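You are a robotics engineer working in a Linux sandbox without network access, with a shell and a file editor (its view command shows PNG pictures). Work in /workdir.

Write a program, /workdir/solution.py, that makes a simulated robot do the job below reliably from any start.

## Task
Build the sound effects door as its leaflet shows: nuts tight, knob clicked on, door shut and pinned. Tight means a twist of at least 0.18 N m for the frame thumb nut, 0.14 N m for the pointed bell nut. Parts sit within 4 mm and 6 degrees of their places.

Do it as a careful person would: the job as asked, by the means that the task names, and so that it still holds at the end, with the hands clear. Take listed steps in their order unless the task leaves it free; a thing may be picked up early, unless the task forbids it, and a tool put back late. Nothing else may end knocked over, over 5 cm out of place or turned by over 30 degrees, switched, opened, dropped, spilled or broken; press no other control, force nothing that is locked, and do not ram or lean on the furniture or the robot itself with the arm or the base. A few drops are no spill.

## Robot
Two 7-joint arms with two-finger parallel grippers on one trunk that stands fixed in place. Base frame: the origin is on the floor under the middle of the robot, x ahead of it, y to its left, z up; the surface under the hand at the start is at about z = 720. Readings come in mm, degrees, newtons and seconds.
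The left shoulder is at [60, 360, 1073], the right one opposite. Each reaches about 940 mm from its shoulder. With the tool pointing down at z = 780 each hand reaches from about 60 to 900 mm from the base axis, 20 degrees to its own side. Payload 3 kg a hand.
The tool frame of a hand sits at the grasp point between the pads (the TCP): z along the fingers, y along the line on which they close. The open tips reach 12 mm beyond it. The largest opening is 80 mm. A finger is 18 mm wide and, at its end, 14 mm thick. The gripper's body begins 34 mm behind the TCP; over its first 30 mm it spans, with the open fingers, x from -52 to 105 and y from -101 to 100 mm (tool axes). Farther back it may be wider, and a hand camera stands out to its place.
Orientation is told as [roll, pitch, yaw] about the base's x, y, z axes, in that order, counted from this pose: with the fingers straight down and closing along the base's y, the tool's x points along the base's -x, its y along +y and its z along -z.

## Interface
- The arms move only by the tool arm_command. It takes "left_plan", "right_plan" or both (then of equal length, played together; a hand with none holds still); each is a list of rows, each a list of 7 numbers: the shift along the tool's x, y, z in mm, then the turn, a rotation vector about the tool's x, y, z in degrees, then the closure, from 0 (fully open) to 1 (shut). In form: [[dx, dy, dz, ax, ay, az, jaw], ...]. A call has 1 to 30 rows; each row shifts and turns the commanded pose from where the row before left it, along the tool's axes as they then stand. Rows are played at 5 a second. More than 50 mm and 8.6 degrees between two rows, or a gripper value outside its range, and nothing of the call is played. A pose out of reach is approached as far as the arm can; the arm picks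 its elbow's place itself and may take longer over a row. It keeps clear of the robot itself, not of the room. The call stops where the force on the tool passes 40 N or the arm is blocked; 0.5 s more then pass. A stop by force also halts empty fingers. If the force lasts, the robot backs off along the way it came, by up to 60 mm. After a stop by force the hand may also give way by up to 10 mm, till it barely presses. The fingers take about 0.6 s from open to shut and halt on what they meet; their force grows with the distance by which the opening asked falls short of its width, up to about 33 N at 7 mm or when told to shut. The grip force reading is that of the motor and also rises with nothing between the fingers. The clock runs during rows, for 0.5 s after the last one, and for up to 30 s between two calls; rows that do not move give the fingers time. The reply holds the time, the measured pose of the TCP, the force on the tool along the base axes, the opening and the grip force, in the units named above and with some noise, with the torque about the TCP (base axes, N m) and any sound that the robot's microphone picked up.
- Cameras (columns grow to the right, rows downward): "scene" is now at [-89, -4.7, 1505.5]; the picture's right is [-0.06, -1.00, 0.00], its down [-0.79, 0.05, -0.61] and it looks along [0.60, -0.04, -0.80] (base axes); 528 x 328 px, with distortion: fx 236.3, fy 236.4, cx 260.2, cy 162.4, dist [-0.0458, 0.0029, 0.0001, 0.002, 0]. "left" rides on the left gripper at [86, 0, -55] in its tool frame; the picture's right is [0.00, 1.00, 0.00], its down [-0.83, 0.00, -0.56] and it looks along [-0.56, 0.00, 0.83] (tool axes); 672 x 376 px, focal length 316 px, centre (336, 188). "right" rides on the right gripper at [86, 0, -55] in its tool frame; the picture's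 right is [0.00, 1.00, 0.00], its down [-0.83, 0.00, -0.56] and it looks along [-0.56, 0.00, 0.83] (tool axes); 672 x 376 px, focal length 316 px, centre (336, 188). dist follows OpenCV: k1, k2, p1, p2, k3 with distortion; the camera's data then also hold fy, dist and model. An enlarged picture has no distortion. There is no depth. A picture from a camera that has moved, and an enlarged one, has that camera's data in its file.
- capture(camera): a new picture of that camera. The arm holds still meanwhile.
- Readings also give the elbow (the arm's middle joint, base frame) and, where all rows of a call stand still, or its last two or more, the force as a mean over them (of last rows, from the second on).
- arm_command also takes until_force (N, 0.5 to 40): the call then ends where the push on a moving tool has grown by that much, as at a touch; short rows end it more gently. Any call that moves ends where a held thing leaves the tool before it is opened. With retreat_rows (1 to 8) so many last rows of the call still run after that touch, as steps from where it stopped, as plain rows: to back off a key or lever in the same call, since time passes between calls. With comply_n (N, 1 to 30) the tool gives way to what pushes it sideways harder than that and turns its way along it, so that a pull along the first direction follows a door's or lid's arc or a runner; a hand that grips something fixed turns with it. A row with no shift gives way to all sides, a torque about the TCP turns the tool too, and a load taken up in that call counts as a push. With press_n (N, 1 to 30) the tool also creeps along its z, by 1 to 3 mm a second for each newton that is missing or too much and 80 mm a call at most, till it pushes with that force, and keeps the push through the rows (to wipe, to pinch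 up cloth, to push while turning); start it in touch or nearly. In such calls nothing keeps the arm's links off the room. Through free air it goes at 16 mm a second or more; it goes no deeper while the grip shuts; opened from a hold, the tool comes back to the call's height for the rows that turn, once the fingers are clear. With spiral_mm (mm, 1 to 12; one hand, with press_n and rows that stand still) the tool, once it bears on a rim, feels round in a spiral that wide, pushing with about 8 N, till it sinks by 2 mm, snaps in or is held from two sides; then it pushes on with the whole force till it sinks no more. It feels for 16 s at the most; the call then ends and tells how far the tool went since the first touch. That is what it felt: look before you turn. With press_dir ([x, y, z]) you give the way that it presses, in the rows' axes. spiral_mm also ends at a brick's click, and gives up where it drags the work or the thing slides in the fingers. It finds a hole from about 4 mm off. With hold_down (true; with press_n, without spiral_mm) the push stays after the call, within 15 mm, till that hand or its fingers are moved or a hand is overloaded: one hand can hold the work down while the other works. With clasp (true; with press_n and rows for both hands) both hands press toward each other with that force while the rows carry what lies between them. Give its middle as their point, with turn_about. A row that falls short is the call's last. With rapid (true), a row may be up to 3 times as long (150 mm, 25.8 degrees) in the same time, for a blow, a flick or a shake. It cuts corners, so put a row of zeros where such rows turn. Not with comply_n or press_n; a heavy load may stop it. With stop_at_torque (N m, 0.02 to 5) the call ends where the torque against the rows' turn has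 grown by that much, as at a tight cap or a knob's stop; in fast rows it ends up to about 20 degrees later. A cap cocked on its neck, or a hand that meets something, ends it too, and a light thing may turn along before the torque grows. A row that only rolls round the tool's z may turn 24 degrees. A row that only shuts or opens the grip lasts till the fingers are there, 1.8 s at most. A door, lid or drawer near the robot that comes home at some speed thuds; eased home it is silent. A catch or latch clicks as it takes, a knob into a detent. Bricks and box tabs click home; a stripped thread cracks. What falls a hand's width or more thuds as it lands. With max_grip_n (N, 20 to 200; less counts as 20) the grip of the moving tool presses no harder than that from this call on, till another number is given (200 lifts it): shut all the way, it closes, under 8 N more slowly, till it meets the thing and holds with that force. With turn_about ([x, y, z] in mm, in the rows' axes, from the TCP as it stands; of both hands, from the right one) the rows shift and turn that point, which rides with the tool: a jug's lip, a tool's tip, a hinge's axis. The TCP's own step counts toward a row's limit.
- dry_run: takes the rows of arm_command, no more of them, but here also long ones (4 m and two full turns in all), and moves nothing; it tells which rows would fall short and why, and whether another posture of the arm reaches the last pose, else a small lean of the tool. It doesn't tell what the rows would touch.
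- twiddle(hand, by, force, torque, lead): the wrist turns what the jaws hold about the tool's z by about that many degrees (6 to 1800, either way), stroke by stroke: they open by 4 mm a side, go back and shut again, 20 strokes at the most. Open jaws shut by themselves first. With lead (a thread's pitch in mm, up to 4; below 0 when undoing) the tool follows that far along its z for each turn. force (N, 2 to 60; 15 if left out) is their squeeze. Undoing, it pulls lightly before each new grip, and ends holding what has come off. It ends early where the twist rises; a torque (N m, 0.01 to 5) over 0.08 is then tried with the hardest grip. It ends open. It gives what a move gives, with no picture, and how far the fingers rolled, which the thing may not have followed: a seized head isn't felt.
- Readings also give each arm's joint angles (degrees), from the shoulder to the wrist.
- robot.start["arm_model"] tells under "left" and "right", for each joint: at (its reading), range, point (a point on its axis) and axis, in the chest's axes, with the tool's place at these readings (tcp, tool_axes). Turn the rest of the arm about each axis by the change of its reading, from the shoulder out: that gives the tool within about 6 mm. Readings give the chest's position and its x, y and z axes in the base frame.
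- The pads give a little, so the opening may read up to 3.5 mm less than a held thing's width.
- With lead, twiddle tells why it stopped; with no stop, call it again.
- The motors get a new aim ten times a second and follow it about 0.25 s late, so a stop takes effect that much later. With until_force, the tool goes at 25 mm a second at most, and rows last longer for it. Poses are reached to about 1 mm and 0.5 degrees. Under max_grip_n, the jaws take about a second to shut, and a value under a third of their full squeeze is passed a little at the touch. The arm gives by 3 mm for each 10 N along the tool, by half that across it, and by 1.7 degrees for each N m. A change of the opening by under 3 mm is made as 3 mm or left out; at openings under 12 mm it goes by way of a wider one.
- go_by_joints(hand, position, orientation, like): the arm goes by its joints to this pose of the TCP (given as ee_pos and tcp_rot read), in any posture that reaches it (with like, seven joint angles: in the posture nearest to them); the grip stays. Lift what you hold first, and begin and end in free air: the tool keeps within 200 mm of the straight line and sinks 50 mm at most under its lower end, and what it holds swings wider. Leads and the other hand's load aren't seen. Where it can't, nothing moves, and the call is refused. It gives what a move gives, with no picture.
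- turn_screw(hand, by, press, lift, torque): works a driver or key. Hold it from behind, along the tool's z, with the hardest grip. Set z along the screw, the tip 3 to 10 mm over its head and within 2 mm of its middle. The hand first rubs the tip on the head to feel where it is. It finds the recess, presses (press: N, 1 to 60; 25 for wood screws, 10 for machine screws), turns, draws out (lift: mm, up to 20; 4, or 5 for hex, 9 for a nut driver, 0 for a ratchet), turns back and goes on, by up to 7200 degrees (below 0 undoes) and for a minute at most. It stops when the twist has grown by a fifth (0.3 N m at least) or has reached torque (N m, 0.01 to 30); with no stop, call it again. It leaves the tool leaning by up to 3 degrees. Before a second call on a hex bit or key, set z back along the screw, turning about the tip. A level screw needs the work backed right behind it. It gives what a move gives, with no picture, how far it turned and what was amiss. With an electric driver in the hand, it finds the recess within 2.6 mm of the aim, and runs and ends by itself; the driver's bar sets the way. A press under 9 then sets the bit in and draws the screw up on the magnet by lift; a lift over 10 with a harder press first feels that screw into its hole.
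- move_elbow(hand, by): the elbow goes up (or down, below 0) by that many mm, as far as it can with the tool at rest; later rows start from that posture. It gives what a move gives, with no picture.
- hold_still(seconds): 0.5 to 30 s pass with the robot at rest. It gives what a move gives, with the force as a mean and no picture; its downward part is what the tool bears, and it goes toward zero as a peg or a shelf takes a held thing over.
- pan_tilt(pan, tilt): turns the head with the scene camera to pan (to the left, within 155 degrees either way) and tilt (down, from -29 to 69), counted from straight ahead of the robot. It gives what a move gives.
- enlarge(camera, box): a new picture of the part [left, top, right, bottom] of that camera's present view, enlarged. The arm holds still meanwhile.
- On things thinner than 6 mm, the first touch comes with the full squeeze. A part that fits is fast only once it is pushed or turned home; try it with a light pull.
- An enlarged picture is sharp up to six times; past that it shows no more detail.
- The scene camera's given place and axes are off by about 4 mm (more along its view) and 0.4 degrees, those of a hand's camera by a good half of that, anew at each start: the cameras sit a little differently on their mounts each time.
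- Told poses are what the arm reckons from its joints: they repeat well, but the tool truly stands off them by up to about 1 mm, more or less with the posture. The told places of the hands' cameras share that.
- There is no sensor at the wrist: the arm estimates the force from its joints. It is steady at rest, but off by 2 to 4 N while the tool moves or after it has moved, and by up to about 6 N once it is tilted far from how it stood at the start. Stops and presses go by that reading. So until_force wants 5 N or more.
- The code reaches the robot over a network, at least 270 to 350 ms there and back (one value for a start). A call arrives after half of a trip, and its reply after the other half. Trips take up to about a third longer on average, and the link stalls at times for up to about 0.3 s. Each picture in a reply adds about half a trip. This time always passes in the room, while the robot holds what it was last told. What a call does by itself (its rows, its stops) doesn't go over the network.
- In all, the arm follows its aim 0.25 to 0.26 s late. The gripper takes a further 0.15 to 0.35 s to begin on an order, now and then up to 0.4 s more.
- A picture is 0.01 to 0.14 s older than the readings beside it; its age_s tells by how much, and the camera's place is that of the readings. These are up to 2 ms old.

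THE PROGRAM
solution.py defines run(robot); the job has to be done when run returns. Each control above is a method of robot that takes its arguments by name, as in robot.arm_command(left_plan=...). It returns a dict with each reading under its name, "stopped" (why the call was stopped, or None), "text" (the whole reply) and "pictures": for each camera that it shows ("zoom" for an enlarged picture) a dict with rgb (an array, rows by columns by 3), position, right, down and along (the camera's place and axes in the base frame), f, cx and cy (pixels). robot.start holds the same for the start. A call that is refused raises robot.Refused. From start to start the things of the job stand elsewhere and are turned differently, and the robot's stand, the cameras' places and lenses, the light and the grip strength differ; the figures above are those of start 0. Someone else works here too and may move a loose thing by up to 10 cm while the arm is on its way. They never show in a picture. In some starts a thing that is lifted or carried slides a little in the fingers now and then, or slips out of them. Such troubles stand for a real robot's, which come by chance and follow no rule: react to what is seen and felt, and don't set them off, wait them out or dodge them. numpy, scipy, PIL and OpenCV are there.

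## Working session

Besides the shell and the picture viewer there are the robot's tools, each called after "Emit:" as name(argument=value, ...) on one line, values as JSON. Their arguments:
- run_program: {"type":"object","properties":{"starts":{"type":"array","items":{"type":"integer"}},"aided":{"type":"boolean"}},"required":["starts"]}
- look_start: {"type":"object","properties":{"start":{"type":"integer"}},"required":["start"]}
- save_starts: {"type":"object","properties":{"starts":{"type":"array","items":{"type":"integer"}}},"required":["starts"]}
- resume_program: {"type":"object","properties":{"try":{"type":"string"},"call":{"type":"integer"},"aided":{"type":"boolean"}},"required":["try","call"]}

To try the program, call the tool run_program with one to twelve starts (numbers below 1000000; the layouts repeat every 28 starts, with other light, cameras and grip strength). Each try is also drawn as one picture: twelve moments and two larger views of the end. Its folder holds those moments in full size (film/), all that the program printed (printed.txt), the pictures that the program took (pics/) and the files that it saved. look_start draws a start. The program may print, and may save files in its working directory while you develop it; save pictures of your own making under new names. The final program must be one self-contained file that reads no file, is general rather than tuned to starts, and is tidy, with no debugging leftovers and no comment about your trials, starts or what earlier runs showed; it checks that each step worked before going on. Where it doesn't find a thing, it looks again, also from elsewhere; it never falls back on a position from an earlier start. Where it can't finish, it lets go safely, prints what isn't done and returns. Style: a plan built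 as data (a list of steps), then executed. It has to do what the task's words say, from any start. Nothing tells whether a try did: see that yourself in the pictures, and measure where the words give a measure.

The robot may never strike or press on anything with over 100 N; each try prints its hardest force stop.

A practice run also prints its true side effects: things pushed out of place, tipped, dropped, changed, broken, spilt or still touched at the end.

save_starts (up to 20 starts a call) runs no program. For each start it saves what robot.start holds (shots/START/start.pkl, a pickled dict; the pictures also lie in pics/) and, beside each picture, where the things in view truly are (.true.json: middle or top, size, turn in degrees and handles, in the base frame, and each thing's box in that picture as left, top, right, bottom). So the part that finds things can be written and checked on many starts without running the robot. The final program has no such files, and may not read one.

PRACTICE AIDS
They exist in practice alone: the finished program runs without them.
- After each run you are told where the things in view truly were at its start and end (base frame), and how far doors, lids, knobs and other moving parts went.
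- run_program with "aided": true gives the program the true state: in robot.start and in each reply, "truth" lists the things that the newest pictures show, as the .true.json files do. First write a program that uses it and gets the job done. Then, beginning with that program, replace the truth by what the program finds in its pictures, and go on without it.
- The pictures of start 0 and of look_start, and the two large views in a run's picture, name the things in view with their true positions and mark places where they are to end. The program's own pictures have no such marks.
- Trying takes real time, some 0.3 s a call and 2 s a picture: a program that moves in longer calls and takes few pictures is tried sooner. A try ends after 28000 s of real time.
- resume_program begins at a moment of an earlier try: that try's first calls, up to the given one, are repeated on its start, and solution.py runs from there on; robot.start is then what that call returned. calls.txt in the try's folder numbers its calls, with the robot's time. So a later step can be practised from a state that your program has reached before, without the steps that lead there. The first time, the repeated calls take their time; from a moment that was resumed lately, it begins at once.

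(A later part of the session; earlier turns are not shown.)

```bash
cd /workdir && cat src/60_arm.py src/70_cell.py
```

```text
# ---------------------------------------------------------------- moving an arm

CHANCE = np.random.default_rng(0)


class Trouble(Exception):
    """A step did not go as it should."""


def told_angles(tool):
    return Rotation.from_matrix((tool @ TOOL_DOWN)[:3, :3]).as_euler("xyz", degrees=True).tolist()


class Arm(Kinematics):
    """One arm with its gripper and its camera."""

    def __init__(self, cell, side):
        super().__init__(side, cell.robot.start)
        self.cell, self.side = cell, side
        self.jaw, self.lens = 0.0, LENS
        self.load, self.in_hand = None, None
        parking = shift(330, 520 if side == "left" else -520, 1100) @ TOOL_DOWN
        postures, strains = self.postures(parking[None])
        self.parked = postures[0, np.argmin(strains[0])]

    def reading(self, name):
        return np.array(self.cell.readings[f"{self.side}_{name}"], float)

    @property
    def pose(self):
        angles = Rotation.from_euler("xyz", self.reading("tcp_rot"), degrees=True)
        return frame(angles.as_matrix(), self.reading("ee_pos")) @ TOOL_DOWN

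    @property
    def joints(self):
        return self.from_reading(self.reading("joint angles"))

    @property
    def opening(self):
        return float(self.reading("grip_width"))

    @property
    def other(self):
        return next(arm for arm in self.cell.arms if arm is not self)

    def solids(self, joints, loaded=True):
        """The solids of the arm, its hand and its load, each with its poses for many postures."""
        tools = self.tool(np.atleast_2d(joints))
        load = carry(tools @ self.in_hand, self.load.shape.solids) if self.load and loaded else []
        return hand_solids(tools, self.opening) + load + self.link_solids(joints)

    def play(self, poses, **options):
        """Leads the tool through the poses, one a row, and returns the last reply."""
        steps = [twist(inv(a) @ b) for a, b in zip([self.pose] + list(poses), poses)]
        rows = [[*map(float, step), self.jaw] for step in steps]
        for first in range(0, len(rows), 30):
            reply = self.cell.call("arm_command", **{f"{self.side}_plan": rows[first:first + 30]}, **options)
            if reply["stopped"]:
                break
        return reply

    def line(self, goal, stride=20.0, rest=0, **options):
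        """Moves the tool straight to the goal, by about stride mm a row."""
        start = self.pose
        step = twist(inv(start) @ goal)
        rows = int(np.ceil(max(np.linalg.norm(step[:3]) / stride, np.linalg.norm(step[3:]) / 5, 1)))
        poses = [start @ from_twist(step * (i + 1) / rows) for i in range(rows)]
        return self.play(poses + [goal] * rest, **options)

    def expect_free(self, reply):
        if reply["stopped"]:
            raise Trouble(f"the {self.side} arm was stopped: {reply['stopped']}")

    def glide(self, goal, stride=15.0, **options):
        """Moves straight through free air."""
        self.expect_free(self.line(goal, stride, **options))

    def set_opening(self, opening, **options):
        jaw = float(np.clip(1 - opening / 80, 0, 1))
        if jaw != self.jaw or abs(opening - self.opening) > 3:
            self.jaw = jaw
            self.play([self.pose] * 2, **options)

    def way_out(self, joints, room, margin):
        """The nearest posture with enough room that a straight move reaches without coming closer to anything."""
        tool, here = self.tool(joints), room.clearance(self.solids(joints), margin)[0]
        directions = [Z, -tool[:3, 2], *(unit(heading(side) + rise * Z) for rise in (2, 0.5) for side in range(0, 360, 45))]
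        directions, postures = np.array(directions), np.tile(joints, (len(directions), 1))
        best, most = joints, here
        for length in range(12, 260, 12):
            if most >= margin or not len(directions):
                break
            goals = np.array([shift(length * direction) @ tool for direction in directions])
            postures, reached = self.solve(goals, postures, 6)
            clear = np.where(reached, room.clearance(self.solids(postures), margin), -np.inf)
            if clear.max() > most:
                best, most = postures[clear.argmax()], clear.max()
            directions, postures = directions[clear > here - 1.5], postures[clear > here - 1.5]
        return best, most

    def passes(self, a, b, room, margin):
        way = np.linspace(a, b, int(np.abs(b - a).max() / 2) + 2)
        return all(room.clearance(self.solids(way[part]), margin).min() >= margin
                   for part in (slice(len(way) // 10, None, 5), slice(None)))

    def detour(self, start, end, room, margin):
        """The shortest clear chain of postures from start to end, by way of raised and drawn back ones."""
        between = start + np.clip(CHANCE.uniform(-0.6, 1.6, (90, 1)), 0, 1) * (end - start)
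        tools = self.tool(between)
        tools[:, :3, 3] += CHANCE.uniform((-240, -120, 0), (40, 120, 280), (90, 3))
        vias, reached = self.solve(tools, between, 20, 0.2)
        vias = vias[reached & (self.strain(vias) < MOST_STRAIN)]
        nodes = np.vstack([start, end, vias[room.clearance(self.solids(vias), 50) >= margin + 8]])
        places = np.c_[nodes, self.tool(nodes)[:, :3, 3] / 4]
        lengths, clear = np.linalg.norm(places[:, None] - places, axis=2) + 15, set()
        for _ in range(250):
            nexts = dijkstra(lengths, indices=1, return_predecessors=True)[1]
            path = [0]
            while path[-1] not in (1, -9999):
                path.append(nexts[path[-1]])
            if path[-1] != 1:
                break
            for leg in sorted(set(zip(path, path[1:])) - clear):
                if not self.passes(*nodes[list(leg)], room, margin):
                    lengths[leg] = lengths[leg[::-1]] = np.inf
                    break
                clear.add(leg)
            else:
                return list(nodes[path])
        return None

    def route(self, goal, room):
        """Postures that lead from the present one to the goal without touching anything."""
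        (start, first), (end, last) = (self.way_out(joints, room, 36) for joints in (self.joints, goal))
        for margin in np.multiply((0.85, 0.7, 0.45), min(first, last)):
            way = [start, end] if self.passes(start, end, room, margin) else self.detour(start, end, room, margin)
            if way:
                return np.array([self.joints, *way, goal])
        raise Trouble(f"the {self.side} arm finds no clear way")

    def travel(self, goal):
        """Takes the arm to a posture through free air, easing in and out."""
        if max(gap(self.pose, self.tool(goal))) < 2 and np.abs(goal - self.joints).max() < 25:
            return
        way = self.route(goal, self.cell.room(self.other.solids(self.other.joints)))
        fine = np.vstack([np.linspace(a, b, 60) for a, b in zip(way, way[1:])])
        tools = self.tool(fine)
        steps = np.array([gap(a, b) for a, b in zip(tools, tools[1:])])
        cost = np.max([steps[:, 0] / 28, steps[:, 1] / 5.5, np.abs(np.diff(fine, axis=0)).max(axis=1) / 7], axis=0)
        along = np.r_[0, np.cumsum(cost)]
        share = np.linspace(0, 1, int(along[-1] * 1.05) + 3)[1:]
        marks = along[-1] * (share - 0.4 * np.sin(2 * np.pi * share) / (2 * np.pi))
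        postures = np.array([np.interp(marks, along, joint) for joint in fine.T]).T
        self.expect_free(self.play(list(self.tool(postures))))
        if np.abs(goal - self.joints).max() > 25:
            self.take_posture(goal)

    def take_posture(self, goal):
        pose = self.tool(goal)
        self.expect_free(self.cell.call("go_by_joints", hand=self.side, position=pose[:3, 3].tolist(),
                                        orientation=told_angles(pose), like=self.to_reading(goal).tolist()))

    def park(self):
        if gap(self.pose, self.tool(self.parked))[0] > 20:
            self.travel(self.parked)

    def capture(self):
        data = self.cell.call("capture", camera=self.side)["pictures"][self.side]
        self.cell.readings[f"{self.side}_tcp_rot"] = told_angles(told_pose(data) @ inv(LENS))
        return Picture(data, self.side, self.pose, self.lens, self.cell.robot_solids())

    def rate(self, room, paths, openings):
        """Postures for short straight paths of tool poses, and their costs (infinite if one won't do)."""
        count, length = paths.shape[:2]
        postures, costs = np.zeros((count, length, 7)), np.full(count, np.inf)
        hands = hand_solids(paths.reshape(-1, 4, 4), np.repeat(np.broadcast_to(openings, count), length))
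        left = np.flatnonzero(height_over_table(hands).reshape(count, length).min(axis=1) > 1.2)
        if len(left):
            joints, strains = self.postures(paths[left, 0])
            postures[left, 0], costs[left] = joints[range(len(left)), strains.argmin(axis=1)], strains.min(axis=1)
        for k in range(1, length):
            left = np.flatnonzero(costs < MOST_STRAIN)
            if len(left):
                postures[left, k], reached = self.solve(paths[left, k], postures[left, k - 1], 18, 0.2)
                costs[left] = np.where(reached, np.maximum(costs[left], self.strain(postures[left, k])), np.inf)
        costs[costs >= MOST_STRAIN] = np.inf
        for k in range(length):
            left = np.flatnonzero(np.isfinite(costs))
            if len(left):
                hand = room.clearance([(poses[left * length + k], *rest) for poses, *rest in hands], 25, False)
                links = room.clearance(self.link_solids(postures[left, k]), 60)
                costs[left] += np.where(hand > 1.5, (np.maximum(12 - hand, 0) / 12) ** 3 + (25 - hand) / 200, np.inf)
                costs[left] += np.where(links > 20, ((60 - links) / 40) ** 2 / 2, np.inf)
        return postures, costs


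# ---------------------------------------------------------------- the robot and its table

PADS = shift(0, 0, PAD_MIDDLE)
SLIDE_IN_HAND = (0.7, 0.3, 0.7, 0.7, 1.5, 0.7)
LOOSE_ON_TABLE = (6, 6, 0.7, 0.1, 0.1, 5)
STANCE_ERROR = (1.2, 1.2, 1.2, 0.12, 0.12, 0.12)


class Cell:
    """The robot, the things on its table and what is known of where they are."""

    def __init__(self, robot):
        self.robot, self.readings = robot, dict(robot.start)
        self.arms = [Arm(self, side) for side in ("left", "right")]
        self.things = {kind: Thing(kind, kind) for kind in SHAPES if kind != "thumb nut"}
        self.things.update({name: Thing(name, "thumb nut") for name in ("first nut", "second nut")})

    def __getitem__(self, name):
        return self.things[name]

    def call(self, control, **arguments):
        reply = getattr(self.robot, control)(**arguments)
        self.readings.update(reply)
        for arm in self.arms:
            if arm.load:
                arm.load.pose = arm.pose @ arm.in_hand
        return reply

    def nudge(self, moves, rows=1):
        """Shifts the aims of both hands at once."""
        plans = {f"{arm.side}_plan": [[*(move @ arm.pose[:3, :3] / rows).tolist(), 0, 0, 0, arm.jaw]] * rows
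                 for arm, move in moves.items()}
        return self.call("arm_command", **plans)

    def known(self):
        return [thing for thing in self.things.values() if thing.pose is not None]

    def built(self):
        return [self["plinth"]] + [thing for thing in self.things.values() if thing.fitted_by]

    def holder(self, thing):
        return next((arm for arm in self.arms if arm.load is thing), None)

    def room(self, solids=(), without=()):
        """The things that no hand holds, and further solids that are given with many poses."""
        points = [thing.points() for thing in self.known() if not self.holder(thing) and thing not in without]
        return Room(np.vstack(points + [skin(every(solids), 16.0), [[0, 0, 0]]]))

    def robot_solids(self):
        return [solid for arm in self.arms for solid in single(arm.solids(arm.joints, loaded=False))]

    def enlarge(self, picture, point, across):
        """An enlarged picture that is about so many mm high round a point, if the point is in view."""
        local = apply(inv(picture.eye), point)
        if local[2] < 20 or not picture.shows(picture.pixels(local)):
            return []
        half = picture.size / 2 / np.clip(picture.size[1] * local[2] / (picture.f * across), 1.5, 6)
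        middle = np.clip(picture.pixels(local) + 0.5, half, picture.size - half)
        reply = self.call("enlarge", camera=picture.camera, box=np.r_[middle - half, middle + half].tolist())
        return [Picture(reply["pictures"]["zoom"], picture.camera, picture.stance, picture.lens, picture.blockers)]

    def chain(self, thing, chains, camera, doubt=1.0):
        """The links of a thing's pose, with the freedoms that it has where it is."""
        if thing not in chains:
            arm, step = self.holder(thing), thing.fitted_by
            if arm:
                slide = np.add(np.multiply(SLIDE_IN_HAND, (doubt, 1, doubt, 1, doubt, 1)), 0 if camera == arm.side else STANCE_ERROR)
                chains[thing] = [arm.pose, Unknown(PADS, slide), inv(PADS) @ arm.in_hand]
            elif step:
                pivot = Unknown(inv(self[step.host].pose) @ thing.pose @ shift(step.pivot), step.play)
                chains[thing] = self.chain(self[step.host], chains, camera) + [pivot, inv(shift(step.pivot))]
            else:
                chains[thing] = [Unknown(thing.spot(), LOOSE_ON_TABLE), thing.rest]
        return chains[thing]

    def attempt(self, pictures, things, reaches):
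        """One fit of things to pictures: the things' chains and the shares of their edges that were found."""
        camera, chains, errors = pictures[0].camera, {}, {id(pictures[0].stance): np.eye(4)}
        views = [(picture, [picture.stance, errors.setdefault(id(picture.stance), Unknown(np.eye(4), STANCE_ERROR)),
                            picture.lens], picture.blockers, []) for picture in pictures]
        items = [(thing.shape, self.chain(thing, chains, camera, reaches[0] / 1.5)) for thing in things]
        others = [solid for thing in self.known() if thing not in things for solid in thing.solids()]
        return chains, np.array(fit(views, items, others, reaches))

    def measure(self, pictures, things, needed=None):
        """Fits things to pictures, in the terms of the first picture's stance.

        Returns the things that agree too little with the pictures; if there are any, nothing changes.
        """
        chains, shares = self.attempt(pictures, things, (1.5, 1.2, 0.8, 0.8))
        for reaches, enough in (((5, 2.5, 1.2, 0.8), 0.97), ((12, 8, 5, 2.5, 1.2, 0.8), 0.6)):
            if shares.min() < enough:
                other_chains, other_shares = self.attempt(pictures, things, reaches)
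                if other_shares.sum() > shares.sum() + 0.02:
                    chains, shares = other_chains, other_shares
        self.shares = shares
        unseen = [thing for thing, share in zip(things, shares) if share < 0.5 and thing in (needed or things)]
        if not unseen:
            moved = list(things) + (self.built() if self["plinth"] in chains else [])
            for thing, chain in [(thing, self.chain(thing, chains, pictures[0].camera)) for thing in moved]:
                thing.pose = chain_pose(chain)
                if self.holder(thing):
                    self.holder(thing).in_hand = chain_pose(chain[1:])
        return unseen
```

```bash
cd /workdir && cat src/75_choice.py src/90_plan.py
```

```text
# ---------------------------------------------------------------- choosing hands, grips and viewpoints

STAND_OFF, LIFT, HOVER = 75.0, 55.0, 9.0
HAND_OVER_COST, GOOD_ENOUGH = 1.0, 3.0


@dataclass(eq=False)
class Stand:
    """An arm with a grip at a part, whose axes are counted anew by a symmetry."""
    arm: Arm
    grip: Grip
    symmetry: np.ndarray = None
    postures: np.ndarray = None
    cost: float = 0.0


@dataclass
class Way:
    """The stands in which a part is held in turn, and the meetings at which it changes hands."""
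    stands: list
    meetings: list
    cost: float


def stands(cell, part, grips, path):
    """For each arm and grip the best stand on a path of tool poses, a function of the tool's pose in the part."""
    cases = list(itertools.product(grips, part.symmetries))
    paths = np.array([path(symmetry @ grip.tool) for grip, symmetry in cases])
    best = {}
    for arm in cell.arms:
        room = cell.room(arm.other.solids(arm.other.parked, loaded=False), without=[part])
        postures, costs = arm.rate(room, paths, [grip.opening for grip, _ in cases])
        for i in np.argsort(-costs):
            if np.isfinite(costs[i]):
                best[arm, cases[i][0]] = Stand(arm, *cases[i], postures[i], costs[i] + cases[i][0].cost / 2)
    return list(best.values())


def picks(cell, part, pose, grips):
    return stands(cell, part, grips,
                  lambda tool: [pose @ tool @ shift(0, 0, -STAND_OFF), pose @ tool, shift(0, 0, LIFT) @ pose @ tool])


def placings(cell, step):
    part, seat = cell[step.part], step.seat(cell)
    lead_in, home = seat @ shift(0, 0, step.depth + HOVER) @ shift(step.lead_in), seat @ shift(0, 0, step.drop)
    grips = [grip for grip in grips_for(part.kind) if grip.tilt < step.tilt + 1 and abs(grip.tool[2, 1]) < 0.5]
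    return stands(cell, part, grips, lambda tool: [lead_in @ tool, home @ tool, home @ tool @ shift(0, 0, -STAND_OFF)])


def meeting(cell, part, giver, taker):
    """Postures in which one stand can hand a part to another, or None."""
    spin = partners(part.kind, giver.grip)[taker.grip]
    tools = {giver.arm: giver.grip.tool, taker.arm: spin @ taker.grip.tool}
    middle = np.mean([tool[:3, 3] for tool in tools.values()], axis=0)
    turns = Rotation.random(1500, random_state=0).as_matrix()
    inward = {arm: unit([0.4, -np.sign(arm.shoulder[1]), -0.8]) for arm in tools}
    awkward = sum(angle_between(turns @ tool[:3, 2], inward[arm]) ** 2 for arm, tool in tools.items())
    turned = np.array([frame(rotation) @ shift(-middle) for rotation in turns[np.argsort(awkward)[:40]]])
    room = cell.room(without=[part])
    for z, x, y in itertools.product((890, 970, 1070), (430, 520), (0, 130, -130)):
        poses = shift(x, y, z) @ turned
        poses = poses[room.clearance(carry(poses, part.shape.solids), 40) >= 40]
        if not len(poses):
            continue
        rated = [arm.rate(room, np.stack([poses @ tool @ shift(0, 0, -STAND_OFF), poses @ tool], axis=1), 60)
                 for arm, tool in tools.items()]
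        costs = rated[0][1] + rated[1][1]
        for i in np.argsort(costs)[:4]:
            if costs[i] < 1.5 and arms_apart(giver.arm, rated[0][0][i], rated[1][0][i]):
                return rated[0][0][i], rated[1][0][i], spin
    return None


def arms_apart(arm, postures, others):
    """Whether each arm's links keep well clear of the whole other arm."""
    return all(Room(skin(every(a.solids(own, loaded=False)), 25.0)).clearance(a.other.link_solids(theirs), 40).min() >= 40
               for a, own, theirs in ((arm, postures, others), (arm.other, others, postures)))


def best_way(cell, part, starts, ends):
    """The cheapest way from one of the starts to one of the ends, with up to two changes of hands."""
    ways = [Way([start, end], [], start.cost + end.cost) for start in starts for end in ends
            if start.arm is end.arm and start.grip is end.grip]
    best = min(ways, key=lambda way: way.cost, default=Way([], [], np.inf))
    chains = []
    for start, end in itertools.product(starts, ends):
        cost = start.cost + end.cost + HAND_OVER_COST
        if cost < best.cost and start.arm is not end.arm and end.grip in partners(part.kind, start.grip):
            chains.append(Way([start, end], [], cost))
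        if cost + HAND_OVER_COST < best.cost and start.arm is end.arm:
            between = [grip for grip in partners(part.kind, start.grip) if grip in partners(part.kind, end.grip)]
            chains += [Way([start, Stand(start.arm.other, grip), end], [], cost + HAND_OVER_COST + grip.cost)
                       for grip in between if end.grip in partners(part.kind, grip)]
    for way in sorted(chains, key=lambda way: way.cost)[:5]:
        way.meetings = [meeting(cell, part, *pair) for pair in zip(way.stands, way.stands[1:])]
        if all(way.meetings):
            return way
    return best


def way_to_fit(cell, step):
    part = cell[step.part]
    return best_way(cell, part, picks(cell, part, part.pose, grips_for(part.kind)), placings(cell, step))


@contextlib.contextmanager
def supposing(things):
    """Whatever is done to the poses of these things meanwhile is undone afterwards."""
    kept = [(thing, thing.pose) for thing in things]
    try:
        yield
    finally:
        for thing, pose in kept:
            thing.pose = pose


@contextlib.contextmanager
def foreseeing(cell, step):
    """The table as it will be when this step's turn has come."""
    with supposing(cell.things.values()):
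        for earlier in PLAN[:PLAN.index(step)]:
            if not cell[earlier.part].fitted_by:
                cell[earlier.part].pose = earlier.seat(cell)
        yield


def free_spots(cell, part):
    """Poses in which a part could rest on the bare table, the roomiest and handiest first."""
    yaws = [0] if part.kind in ROUND and abs(part.rest[2, 2]) > 0.9 else range(0, 360, 30)
    spots = np.array([on_table(x, y, yaw) for x in range(340, 760, 25) for y in range(-500, 501, 25) for yaw in yaws])
    outline = apply(part.rest, part.skin[::max(1, len(part.skin) // 40)]) * (1, 1, 0)
    points = np.einsum("nij,kj->nki", spots[:, :3, :3], outline) + spots[:, None, :3, 3]
    others = np.vstack([thing.points()[::3] for thing in cell.known() if thing is not part])
    room = cKDTree(others[:, :2]).query(points[..., :2], distance_upper_bound=70)[0].min(axis=1)
    to_plinth = np.linalg.norm(spots[:, :2, 3] - cell["plinth"].pose[:2, 3], axis=1)
    costs = (np.maximum(70 - room, 0) / 30 + np.maximum(230 - to_plinth, 0) / 60
             + np.hypot(spots[:, 0, 3] - 480, spots[:, 1, 3] / 2) / 150)
    costs += np.random.default_rng(0).uniform(0, 0.6, len(costs))
    usable = np.flatnonzero((room > 22) & cell.bare(points).all(axis=1))
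    return spots[usable[np.argsort(costs[usable])]] @ part.rest


def way_to_better_spot(cell, step):
    """A way to a spot from which the part can be fitted when its turn has come, and that spot."""
    part = cell[step.part]
    starts = picks(cell, part, part.pose, grips_for(part.kind))
    with foreseeing(cell, step):
        ends = placings(cell, step)
    best, least = (None, None), np.inf
    for pose in free_spots(cell, part)[:24 if starts else 0]:
        with foreseeing(cell, step):
            later = best_way(cell, part, picks(cell, part, pose, grips_for(part.kind)), ends).cost
        if later < least:
            way = best_way(cell, part, starts, picks(cell, part, pose, grips_for(part.kind)))
            if way.cost + 2 * later < least:
                best, least = (way, pose), way.cost + 2 * later
        if least < min(start.cost for start in starts) + 2.5:
            break
    return best


def aim(target, side, elevation, distance):
    """The pose of a camera that looks at a target from a side."""
    along = -heading(side) * np.cos(np.radians(elevation)) - Z * np.sin(np.radians(elevation))
    right = heading(side + 90)
    return frame(np.array([right, np.cross(along, right), along]).T, target - distance * along)


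def viewpoint(cell, arm, eyes, costs, keep_off):
    """The best posture for one of the camera poses, turned any way about its view."""
    order = np.argsort(costs)
    order = order[np.isfinite(np.take(costs, order))]
    room, rolls = cell.room(keep_off), [turn(Z, roll) @ inv(LENS) for roll in range(0, 360, 45)]
    best, least = None, np.inf
    for first in range(0, len(order), 12):
        if costs[order[first]] + 0.4 > least:
            break
        batch = np.repeat(order[first:first + 12], len(rolls))
        tools = np.array([eyes[i] @ rolls[k % len(rolls)] for k, i in enumerate(batch)])
        roomy = np.flatnonzero(room.clearance(hand_solids(tools, 80), 35) >= 35)
        if len(roomy):
            postures, rated = arm.rate(room, tools[roomy, None], 80)
            rated += np.take(costs, batch[roomy]) + np.abs(postures[:, 0] - arm.joints).max(axis=1) / 400
            if rated.min() < least:
                best, least = postures[rated.argmin(), 0], rated.min()
    return best


def watch_posts(cell, step, stand):
    """Postures in which the other hand sees a hovering part meet its place, so that two sides are seen in all."""
    worker, part = stand.arm, cell[step.part]
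    with supposing([part]):
        part.pose = step.seat(cell) @ shift(0, 0, step.depth + HOVER) @ stand.symmetry
        tool, groups = part.pose @ inv(worker.in_hand), []
        for mark in apply(part.pose, step.marks):
            for points in (part.points(), np.vstack([thing.points() for thing in cell.built()])):
                groups.append(points[np.argsort(np.linalg.norm(points - mark, axis=1))[:60]])
        solids = [solid for thing in cell.known() for solid in thing.solids()]
    solids += single(hand_solids(tool[None], worker.opening) + worker.link_solids(stand.postures[1]))
    points = np.vstack(groups)
    middle = points.mean(axis=0)

    def shown(eye):
        local = apply(inv(eye), points)
        seen = np.all(np.abs(local[:, :2]) < HAND_VIEW * local[:, 2:], axis=1) & ~hidden(points, eye[:3, 3], solids, -0.8)
        return seen.reshape(len(groups), -1).mean(axis=1).min()

    eyes = [aim(middle, side, elevation, distance)
            for side in range(0, 360, 20) for elevation in (12, 25, 40, 55) for distance in (230, 320)]
    costs = np.array([4 * max(0.45 - share, 0) if share > 0.08 else np.inf for share in map(shown, eyes)])
    costs += [np.linalg.norm(eye[:3, 3] - middle) / 300 for eye in eyes]
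    sights, postures = [tool @ LENS] if shown(tool @ LENS) > 0.15 else [], []
    while len(sights) < 2:
        alike = [sum(2 * (unit(middle - sight[:3, 3]) @ eye[:3, 2]) ** 4 for sight in sights) for eye in eyes]
        posture = viewpoint(cell, worker.other, eyes, costs + alike, worker.solids(stand.postures))
        if posture is None:
            raise Trouble(f"the place of the {part.name} cannot be seen")
        postures.append(posture)
        sights.append(worker.other.tool(posture) @ LENS)
    return postures


def backing(cell, arm, point, push, keep_off):
    """Postures, standing off and close, in which shut fingertips take a push that comes to a point."""
    tips = skin(single(hand_solids(np.eye(4)[None], 0))[len(PALM_SOLIDS):], 3.0)
    paths, costs = [], []
    for aside, down, roll in itertools.product(range(-60, 61, 15), range(0, 61, 15), range(0, 360, 30)):
        along = -apply(turn(Z, aside), push) * np.cos(np.radians(down)) - Z * np.sin(np.radians(down))
        turned = align(Z, along) @ turn(Z, roll)
        depths = apply(turned, tips) @ push
        nearest = apply(turned, tips[depths < depths.min() + 0.5].mean(axis=0))
        if angle_between(along, -push) < 62:
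            paths.append([shift(point + away * push - nearest) @ turned for away in (40, 10)])
            costs.append(angle_between(along, -push) / 150)
    postures, rated = arm.rate(cell.room(keep_off), np.array(paths), 0)
    if not np.isfinite(rated.min()):
        raise Trouble("no hand can back the door")
    return postures[np.argmin(rated + costs)]


# ---------------------------------------------------------------- the plan


@dataclass(eq=False)
class Step:
    """One part to be fitted. It goes in along its own -z."""
    part: str
    host: str                       # what it is fitted to
    seat: object                    # its final pose, as a function of the cell
    depth: float                    # how far it goes in from the first contact
    marks: tuple                    # its points that make that contact
    drive: object = Fitting.lower   # how it is taken home
    tilt: float = 120               # how far the tool may lean from the part's axis
    lead_in: tuple = (0, 0, 35)     # from where it comes to hover over its seat
    drop: float = 0                 # how far short of its seat it may be let go
    pivot: tuple = (0, 0, 0)        # round which point it has play once it is in
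    play: tuple = (0.5, 0.5, 1.5, 1, 1, 0.01)


def on(host, pose):
    return lambda cell: cell[host].pose @ pose


def door_seat(cell, ajar=2):
    return cell["hinge post"].pose @ shift(PINTLE) @ turn(Z, -ajar) @ shift(-KNUCKLE)


def lintel_seat(cell):
    left, right = (apply(cell[post].pose, POST_HEIGHT * Z) for post in ("hinge post", "latch post"))
    return shift((left + right) / 2) @ turn(Z, azimuth(right - left))


def post_step(part, x):
    return Step(part, "plinth", on("plinth", shift(x, SOCKET_Y, 0)), TENON_LENGTH, ((0, 0, -TENON_LENGTH),),
                play=(0.3, 0.3, 1.5, 0.7, 0.7, 1))


def nut_step(part, post):
    return Step(part, post, on(post, shift(0, 0, POST_HEIGHT + LINTEL_HEIGHT)),
                STUD_TOP - POST_HEIGHT - LINTEL_HEIGHT, ((0, 0, 0),), Fitting.screw, tilt=0)


PLAN = [
    post_step("hinge post", -SOCKET_X),
    post_step("latch post", SOCKET_X),
    Step("door", "hinge post", door_seat, 20.2, (KNUCKLE, KNUCKLE + HINGE_SPACING * Z), Fitting.hang, lead_in=(0, -50, 0),
         pivot=KNUCKLE, play=(0.4, 0.4, 1.5, 0.4, 0.4, 4)),
    Step("knob", "door", on("door", SPINDLE), 9.3, ((0, 0, 0),), Fitting.click, tilt=60),
    Step("pin", "door", on("door", shift(HASP_EYE - PIN_SHANK * Z)), PIN_SHANK, ((0, 0, 0),), Fitting.bolt, tilt=90,
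         lead_in=(0, 0, 20), drop=9, pivot=(0, 0, PIN_SHANK), play=(0.5, 0.5, 1.5, 3, 3, 0.01)),
    Step("lintel", "plinth", lintel_seat, STUD_TOP - POST_HEIGHT, ((-SOCKET_X, 0, 0), (SOCKET_X, 0, 0)),
         tilt=20, play=(1, 1, 1.5, 0.5, 0.5, 0.5)),
    nut_step("first nut", "hinge post"),
    nut_step("second nut", "latch post"),
    Step("dome", "lintel", on("lintel", shift(0, 0, 24)), BELL_STUD_TOP - 24, ((0, 0, 0),), tilt=45),
    Step("bell nut", "lintel", on("lintel", shift(0, 0, 42.4)), BELL_STUD_TOP - 42.4, ((0, 0, 0),), Fitting.screw, tilt=0),
]
```

```bash
cd /workdir && cat src/80_skills.py; cat dev/harness.py dev/a1.py dev/resume.py dev/lg.py dev/env.py
```

```text
# ---------------------------------------------------------------- handling parts


def look_at(cell, arm, part):
    """Measures a part with a hand's camera, and tells whether it is where it was thought to be."""
    picture = arm.capture()
    closer = cell.enlarge(picture, part.points().mean(axis=0), 80) if part.kind in ROUND else []
    return not cell.measure([picture] + closer, [part])


def close_on(arm, part, grip):
    tool = part.pose @ grip.tool
    arm.glide(tool @ shift(0, 0, -25))
    arm.glide(tool, 4, until_force=7)
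    arm.set_opening(0)
    if not grip.width - 5 < arm.opening < grip.width + 2:
        raise Trouble(f"the {arm.side} hand has not got the {part.name}")
    arm.load, arm.in_hand = part, inv(grip.tool)


def let_go(arm, grip):
    arm.load = None
    arm.set_opening(grip.opening)
    arm.glide(arm.pose @ shift(0, 0, -STAND_OFF), 10)


def check_hold(cell, arm):
    if not look_at(cell, arm, arm.load):
        raise Trouble(f"the {arm.load.name} is not seen in the {arm.side} hand")


def pick_up(cell, part, stand):
    arm = stand.arm
    arm.other.park()
    arm.set_opening(stand.grip.opening)
    arm.travel(stand.postures[0])
    part.spin(stand.symmetry)
    if not look_at(cell, arm, part):
        raise Trouble(f"the {part.name} is not where it was")
    close_on(arm, part, stand.grip)
    arm.glide(shift(0, 0, LIFT) @ arm.pose, 8)
    check_hold(cell, arm)


def hand_over(cell, part, giver, taker, postures):
    giving, taking, spin = postures
    taker.arm.park()
    giver.arm.travel(giving[1])
    check_hold(cell, giver.arm)
    taker.arm.set_opening(taker.grip.opening)
    taker.arm.travel(taking[0])
    giver.arm.in_hand = giver.arm.in_hand @ spin
    part.spin(spin)
    if not look_at(cell, taker.arm, part):
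        raise Trouble(f"the {taker.arm.side} hand does not see the {part.name}")
    close_on(taker.arm, part, taker.grip)
    let_go(giver.arm, giver.grip)
    giver.arm.park()
    check_hold(cell, taker.arm)


def fetch(cell, part, way):
    """Brings a part into the last hand of a way, and returns that stand."""
    pick_up(cell, part, way.stands[0])
    for giver, taker, postures in zip(way.stands, way.stands[1:], way.meetings):
        hand_over(cell, part, giver, taker, postures)
    return way.stands[-1]


def move_to_better_spot(cell, step):
    part = cell[step.part]
    way, pose = way_to_better_spot(cell, step)
    if not way:
        raise Trouble(f"no way is found to bring the {part.name} within reach")
    spot = pose @ inv(part.rest)
    stand = fetch(cell, part, way)
    arm = stand.arm
    arm.travel(stand.postures[2])
    check_hold(cell, arm)
    tool = pose @ stand.symmetry @ inv(arm.in_hand)
    arm.glide(shift(0, 0, 8) @ tool)
    arm.line(shift(0, 0, -2) @ tool, 1.5, until_force=5)
    let_go(arm, stand.grip)
    part.pose, part.rest = pose @ stand.symmetry, inv(spot) @ pose @ stand.symmetry
    if not look_at(cell, arm, part):
        raise Trouble(f"the {part.name} has not stayed where it was put")


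# ---------------------------------------------------------------- fitting parts


class Fitting:
    """The work on one step, from the moment when a hand holds its part."""

    def __init__(self, cell, step, stand):
        self.cell, self.step, self.stand = cell, step, stand
        self.arm, self.part = stand.arm, cell[step.part]

    def tool(self, height, aside=(0, 0, 0)):
        """The tool's pose with the part so high over its seat."""
        over = shift(np.add(aside, height * Z))
        return self.step.seat(self.cell) @ over @ self.stand.symmetry @ inv(self.arm.in_hand)

    def height(self):
        return apply(inv(self.step.seat(self.cell)), self.part.pose[:3, 3])[2]

    def pictures(self, arm, closely=True):
        picture = arm.capture()
        marks = apply(self.part.pose, self.step.marks) if closely else ()
        return [picture] + [closer for mark in marks for closer in self.cell.enlarge(picture, mark, 75)]

    def measure(self, pictures):
        """Measures the part and all that is built."""
        things = [self.part] + [thing for thing in self.cell.built() if thing is not self.part]
        unseen = self.cell.measure(pictures, things, needed=[self.part, self.cell[self.step.host]])
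        if unseen:
            raise Trouble(f"the {unseen[0].name} is not where it should be")

    def look(self, closely=True):
        self.measure(self.pictures(self.arm, closely) + self.pictures(self.arm.other, closely))

    def hover(self):
        """Brings the part to just over its place and measures it there."""
        watcher, posts = self.arm.other, watch_posts(self.cell, self.step, self.stand)
        self.arm.travel(self.stand.postures[0])
        watcher.travel(posts[-1])
        self.look(closely=False)
        self.arm.glide(self.tool(self.step.depth + HOVER, self.step.lead_in))
        self.arm.glide(self.tool(self.step.depth + HOVER), 8)
        pictures = self.pictures(self.arm)
        for posture in posts[::-1]:
            watcher.travel(posture)
            pictures += self.pictures(watcher)
        self.measure(pictures)

    def enter(self, down_to, force):
        self.arm.glide(self.tool(self.step.depth + 3), 3)
        print("  miss", fmt(apply(inv(self.step.seat(self.cell)) @ self.part.pose, self.step.marks).ravel()))
        return self.arm.line(self.tool(down_to), 2, until_force=force)

    def release(self):
        self.part.fitted_by = self.step
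        let_go(self.arm, self.stand.grip)

    def lower(self):
        self.enter(self.step.drop or -2.5, 12)
        print("  height", self.height())
        if self.height() > self.step.drop + 2.5:
            raise Trouble(f"the {self.part.name} does not go in")
        self.release()
        self.part.pose = self.step.seat(self.cell) @ self.stand.symmetry

    def hang(self):
        self.enter(-2, 12)
        if self.height() > 2.5:
            raise Trouble("the door does not go onto its pintles")
        self.arm.line(self.cell["hinge post"].pose @ shift(PINTLE) @ shift(-KNUCKLE) @ inv(self.arm.in_hand), 2)
        self.release()

    def click(self):
        """Squeezes the knob home between its hand and the other hand's fingertips behind the door."""
        worker, backer, seat = self.arm, self.arm.other, self.step.seat(self.cell)
        push, behind = -seat[:3, 2], apply(seat, -DOOR_BACK * Z)
        postures = backing(self.cell, backer, behind, push, worker.solids(self.stand.postures))
        backer.set_opening(0)
        backer.travel(postures[0])
        backer.glide(shift(-8.5 * push) @ backer.tool(postures[1]), 5)
        self.enter(2, 8)
        if self.height() > 5:
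            raise Trouble("the knob does not go onto its spindle")
        aims, before = {arm: arm.pose[:3, 3] for arm in (worker, backer)}, worker.reading("ft_force")
        moves, heard = {worker: 1.2 * push, backer: -1.0 * push}, None
        while not heard and (before - worker.reading("ft_force")) @ push < 34 and self.height() > -10:
            heard = self.cell.nudge(moves).get("heard")
            aims = {arm: aims[arm] + moves[arm] for arm in aims}
            print(fmt([self.height(), (before - worker.reading("ft_force")) @ push, backer.reading("ft_force") @ push, (backer.pose[:3, 3] - behind) @ push]))
        self.cell.nudge({arm: ((arm.pose[:3, 3] - aims[arm]) @ push + 3 * (arm is backer)) * push for arm in aims}, 3)
        backer.glide(backer.tool(postures[0]))
        if not heard:
            raise Trouble("the knob does not click")
        self.release()

    def bolt(self):
        """Sets the pin into the hasp, leads the hasp over the latch and lets the pin drop through both."""
        self.enter(PIN_SHANK - 6.5, 8)
        if self.height() > PIN_SHANK - 4.5:
            raise Trouble("the pin does not go into the hasp")
        door = self.cell["door"]
        door.pose = door_seat(self.cell, 0)
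        latch = apply(self.cell["latch post"].pose, LATCH_EYE)
        aside = apply(inv(self.step.seat(self.cell)), latch) * (1, 1, 0)
        self.arm.line(self.tool(PIN_SHANK - 7.5, aside), 1.5, until_force=8)
        self.arm.line(self.tool(self.step.drop, aside), 2, until_force=8)
        if self.height() > self.step.drop + 2:
            raise Trouble("the pin does not go into the latch")
        self.release()
        self.part.pose = self.step.seat(self.cell) @ self.stand.symmetry

    def screw(self):
        self.enter(2, 6)
        print("  height", self.height())
        self.part.fitted_by, self.arm.load = self.step, None
        for _ in range(4):
            reply = self.cell.call("twiddle", hand=self.arm.side, by=1080, torque=0.25 if self.part.kind == 'thumb nut' else 0.2, lead=1.0)
            self.arm.jaw = 1 - self.arm.opening / 80
            pictures = self.pictures(self.arm.other)
            print([(t["centre"], t["yaw"], t["foot_top_z"]) for t in self.cell.robot.nuts[-1:] + [self.cell.robot.truth["pointed bell nut"]] if t["centre"][2] > 800])
            if reply["stopped"]:
                break
        self.release()
        self.part.pose = self.step.seat(self.cell) @ self.stand.symmetry


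def fit_part(cell, step):
    way = way_to_fit(cell, step)
    if not way.stands:
        move_to_better_spot(cell, step)
        way = way_to_fit(cell, step)
    fitting = Fitting(cell, step, fetch(cell, cell[step.part], way))
    fitting.hover()
    step.drive(fitting)
    fitting.look()
    fitting.arm.other.park()


def calibrate(cell, arm):
    """Finds how a hand's camera sits on its mount, from the hand's fingers and two views of the plinth."""
    plinth, mount = cell["plinth"], Unknown(np.eye(4), (3, 3, 3, 0.3, 0.3, 0.3))
    chain, views, earlier = cell.chain(plinth, {}, arm.side), [], []
    arm.other.park()
    arm.set_opening(80)
    for _ in range(2):
        eyes = [aim(plinth.pose[:3, 3], side, 60, 260) for side in range(0, 360, 30)]
        costs = [sum(2 * max(eye[:2, 2] @ other[:2, 2], 0) / 0.25 for other in earlier) for eye in eyes]
        posture = viewpoint(cell, arm, eyes, costs, arm.other.solids(arm.other.joints))
        arm.travel(posture)
        picture = arm.capture()
        earlier.append(picture.eye)
        error = Unknown(np.eye(4), np.divide(STANCE_ERROR, 2))
        views.append((picture, [picture.stance, error, LENS, mount], picture.blockers, [(plinth.shape, chain)]))
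    for side in (46, -46):
        for finger in cell.enlarge(picture, apply(picture.stance, (0, side, 3)), 30):
            views.append((finger, [LENS, mount], [], [(open_fingers(), [np.eye(4)])]))
    fit(views[2:], [], reaches=(5, 3, 1.5, 0.7))
    fit(views, [], reaches=(5, 2.5, 1.2, 0.7))
    arm.lens, plinth.pose = LENS @ mount.pose, chain_pose(chain)


# ======== development harness
import pickle, time, zlib, base64, os, traceback
np.set_printoptions(precision=2,suppress=True,linewidth=170)
RESUME=None
class Logged:
    def __init__(s,robot,n=0):
        s._r=robot; s.start=robot.start; s.Refused=robot.Refused; s.log=[]; s.n=n; s.truth={}; s.clock=0; s.note(robot.start)
    def note(s,r):
        s.clock=r.get('clock',s.clock)
        for t in r.get('truth') or []:
            k=t['name']
            if k=='frame thumb nut':
                s.nuts=[q for q in getattr(s,'nuts',[]) if np.linalg.norm(np.subtract(q['centre'],t['centre']))>20]+[t]
            s.truth[k]=t
    def __getattr__(s,n):
        if n=='nuts': raise AttributeError(n)
        def f(**kw):
            s.n+=1
            try: r=getattr(s._r,n)(**kw)
            except s._r.Refused as e:
                print(f'  [{s.n}] REFUSED {n}: {e}'); raise
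            s.log.append((s.n,n,kw,{k:v for k,v in r.items() if k not in('pictures','truth')})); s.note(r)
            extra=[l for l in r.get('text','').split('\n') if not l.startswith(('left_','right_','clock','chest','head pan','left joints allow','right joints allow'))]
            if n not in('capture','enlarge') and (extra or r.get('stopped') or 'until_force' in kw):
                h='left' if 'left_plan' in kw or kw.get('hand')=='left' else 'right'
                if extra or r.get('stopped') or np.linalg.norm(r[h+'_ft_force'])>5: print(f'  [{s.n}] {n} {h} F={r[h+"_ft_force"]} z={r[h+"_ee_pos"][2]} stopped={(r.get("stopped") or "")[:70]}',*[e for e in extra if str(r.get('stopped')) not in e])
            return r
        return f
TRUE={'door plinth':'plinth','hinge post':'hinge post','latch post':'latch post','small door':'door','lintel':'lintel','bell dome':'dome','locking pin':'pin','china door knob':'knob','frame thumb nut':'nut','pointed bell nut':'bell nut','slotted door rest':'door rest','door leaflet':'leaflet','pin block':'pin block'}
def true_poses(things):
    out={}
    for t in things:
        n=TRUE.get(t['name'])
        if n is None: continue
        x,y,z=t['centre']; T=shift(x,y,720)@turn(Z,t['yaw'])
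        if n=='nut': n='second nut' if 'first nut' in out else 'first nut'
        if n=='door': T=T@shift(-2.2,11,0)
        out[n]=T@LAID_OUT['thumb nut' if n.endswith('t nut') or n.endswith('d nut') else n]
    return out
def hull_bare(cell):
    from scipy.spatial import Delaunay
    D=Delaunay(np.vstack([t.points()[::10,:2] for t in cell.known()]))
    cell.bare=lambda p:D.find_simplex(p[...,:2])>=0
def wtxt(w): return '>'.join(f'{s.arm.side[0]}{s.grip.tilt:.0f}'+(f'@{s.grip.tool[2,3]:.0f}' if s.grip.tool[2,3]>40 or s.grip.tool[2,3]<0 else '') for s in (w.stands if w.meetings else w.stands[:1]))+f' {w.cost:.1f}'
def get_state(c):
    return dict(things={n:(t.pose,t.rest,t.fitted_by and PLAN.index(t.fitted_by)) for n,t in c.things.items()},
                arms=[(a.jaw,a.lens,a.load and a.load.name,a.in_hand) for a in c.arms],
                readings={k:v for k,v in c.readings.items() if k not in('pictures','truth','text')},n=c.robot.n,
                extra={k:v for k,v in c.__dict__.items() if k not in('robot','readings','arms','things','bare','shares')})
def set_state(c,S):
    for n,(p,r,k) in S['things'].items(): t=c[n]; t.pose,t.rest,t.fitted_by=p,r,None if k is None else PLAN[k]
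    for a,(j,l,n,h) in zip(c.arms,S['arms']): a.jaw,a.lens,a.load,a.in_hand=j,l,n and c[n],h
    c.__dict__.update(S.get('extra',{}))
def pack(p):
    d={k:v for k,v in p.__dict__.items() if k not in('_smooth','rgb') and not k.startswith('_')}; d['jpg']=cv2.imencode('.jpg',p.rgb,[1,96])[1]; return d
def unpack(d):
    p=Picture.__new__(Picture); p.__dict__.update(d); p.rgb=cv2.imdecode(d['jpg'],1); p._smooth={}; return p
def fmt(d): return '['+' '.join('%.1f'%x for x in d)+']'
MEAS=[]; STATES={}
def instrument():
    g=globals(); last={}; old=Cell.measure
    def measure(c,pictures,things,*a,**k):
        S=get_state(c); before=[t.pose for t in things]; hb=[c.holder(t) and c.holder(t).in_hand for t in things]; t0=time.process_time()
        r=old(c,pictures,things,*a,**k); last['s']=c.shares
        MEAS.append(dict(state=S,after=get_state(c),pictures=[pack(p) for p in pictures],things=[t.name for t in things],shares=last['s']))
        msg=[]
        for t,b,h,s in zip(things,before,hb,last['s']):
            d=twist(c.holder(t).in_hand@inv(h)) if h is not None else twist(inv(b)@t.pose)
            msg.append(f'{t.name}{"*" if h is not None else ""} {s:.2f}'+(' '+fmt(d) if np.abs(d).max()>.45 and (t is things[0] or t.name=='plinth') else ''))
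        print(f'  [{c.robot.n}] m{len(MEAS)-1} {pictures[0].camera[0]}{len(pictures)}',' | '.join(msg),'UNSEEN' if r else '')
        return r
    Cell.measure=measure; old_fetch=fetch
    def fetch2(c,part,way): print(f'  fetch {part.name} {wtxt(way)}'); return old_fetch(c,part,way)
    g['fetch']=fetch2; old_travel=Arm.travel
    def travel(a,goal,*x,**k):
        old_travel(a,goal,*x,**k)
        cl=a.cell.room().clearance(a.link_solids(a.joints),60)[0]
        if cl<35: print('  links clear',cl.round(),'dev',(a.joints-goal).round())
    Arm.travel=travel
def open_cell(robot):
    instrument()
    if RESUME:
        S=pickle.loads(zlib.decompress(base64.b64decode(RESUME))); r=Logged(robot,S['n']); r.start={**S['readings'],**robot.start,'arm_model':S['readings']['arm_model']}
        c=Cell(r); set_state(c,S); return c
    return Cell(Logged(robot))
def mark(c,label):
    STATES[label]=get_state(c); print(f'== {label} call {c.robot.n} t={c.robot.clock:.0f} cpu={time.process_time():.0f}')
def dump(c):
    pickle.dump(dict(meas=MEAS,states=STATES,log=c.robot.log),open('dev.pkl','wb'))
def report(c,st):
    p=c[st.part]; d=twist(inv(st.seat(c))@p.pose); t=c.robot.truth.get({v:k for k,v in TRUE.items()}.get(p.name,'frame thumb nut'))
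    print('  seat error',d.round(1),'truth',t and (t['centre'],t['yaw'],t['tilt'],t['foot_top_z']))
LAST=10
def relocate(c):
    T=true_poses([t for k,t in c.robot.truth.items() if k!='frame thumb nut'])
    for n,P in T.items():
        t=c[n]
        if not t.fitted_by and not c.holder(t) and np.linalg.norm(P[:3,3]-t.pose[:3,3])>6: print('  moved',n); t.pose=P; t.rest=LAID_OUT[t.kind]
    for t in (c['first nut'],c['second nut']):
        if not t.fitted_by and not c.holder(t):
            q=c.robot.nuts[-1]['centre']
            o=c['first nut'] if t is c['second nut'] else c['second nut']
            if 6<np.linalg.norm(q[:2]-t.pose[:2,3])<110 and np.linalg.norm(q[:2]-o.pose[:2,3])>6: t.pose=on_table(q[0],q[1],0); t.rest=np.eye(4); print('  moved',t.name)
def again(c,f,st):
    for k in range(2):
        try: return f(c,st)
        except Trouble as e:
            if 'not where it was' not in str(e) or k: raise
            relocate(c)
def run(robot):
    c=open_cell(robot)
    try:
        if not RESUME:
            for n,T in true_poses(robot.start['truth']).items(): c[n].pose=T
            hull_bare(c)
            for arm in c.arms[::-1]: calibrate(c,arm); print(arm.side,twist(inv(LENS)@arm.lens))
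            for st in PLAN:
                with foreseeing(c,st): w=way_to_fit(c,st)
                if w.cost>GOOD_ENOUGH: mark(c,'move '+st.part); again(c,move_to_better_spot,st)
        else: hull_bare(c)
        for st in PLAN[:LAST]:
            if c[st.part].fitted_by: continue
            mark(c,st.part); again(c,fit_part,st); report(c,st)
        mark(c,'end')
    except Exception: print(traceback.format_exc(-3)); mark(c,'fail')
    finally: dump(c)
import sys,pickle,zlib,base64,glob
d=glob.glob(f'/workdir/runs/{sys.argv[1]}*')[0]; S=pickle.load(open(d+'/dev.pkl','rb'))['states'][sys.argv[2]]
open('/workdir/solution.py','a').write(f'\nRESUME={base64.b64encode(zlib.compress(pickle.dumps(S)))!r}\n'); print(d.split('/')[-1],'call',S['n'])
import pickle,glob,sys
d=pickle.load(open(glob.glob(f'/workdir/runs/{sys.argv[1]}*')[0]+'/dev.pkl','rb'))
lo,hi=int(sys.argv[2]),int(sys.argv[3]) if len(sys.argv)>3 else 10**6
for n,c,kw,r in d['log']:
    if lo<=n<=hi and c not in('capture','enlarge'):
        for h in 'left','right':
            if h+'_plan' in kw or kw.get('hand')==h:
                print(n,c[:7],h[0],len(kw.get(h+'_plan',[])),r.get('clock'),*[r.get(h+'_'+k) for k in('ee_pos','tcp_rot','grip_width','grip_force','ft_force','ft_torque')],{k:v for k,v in kw.items() if not k.endswith('plan') and k not in('hand','like','position','orientation')} or '')
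import sys,glob,pickle,time; sys.path.append('/workdir')
for _f in sorted(glob.glob('/workdir/src/*.py')): exec(compile(open(_f).read(),_f,'exec'))
np.set_printoptions(precision=2,suppress=True,linewidth=170)
from pk import sheet
_s=open('/workdir/dev/dims.py').read(); exec(_s[_s.index('def overlay'):])
def start(n): return pickle.load(open(f'/workdir/shots/{n}/start.pkl','rb'))
exec(open('/workdir/dev/harness.py').read())
def repic(d):
    p=Picture.__new__(Picture); p.__dict__.update(d); p._smooth={}; return p
def shot_things(s):
    import truthtab; return truthtab.things(s)
```

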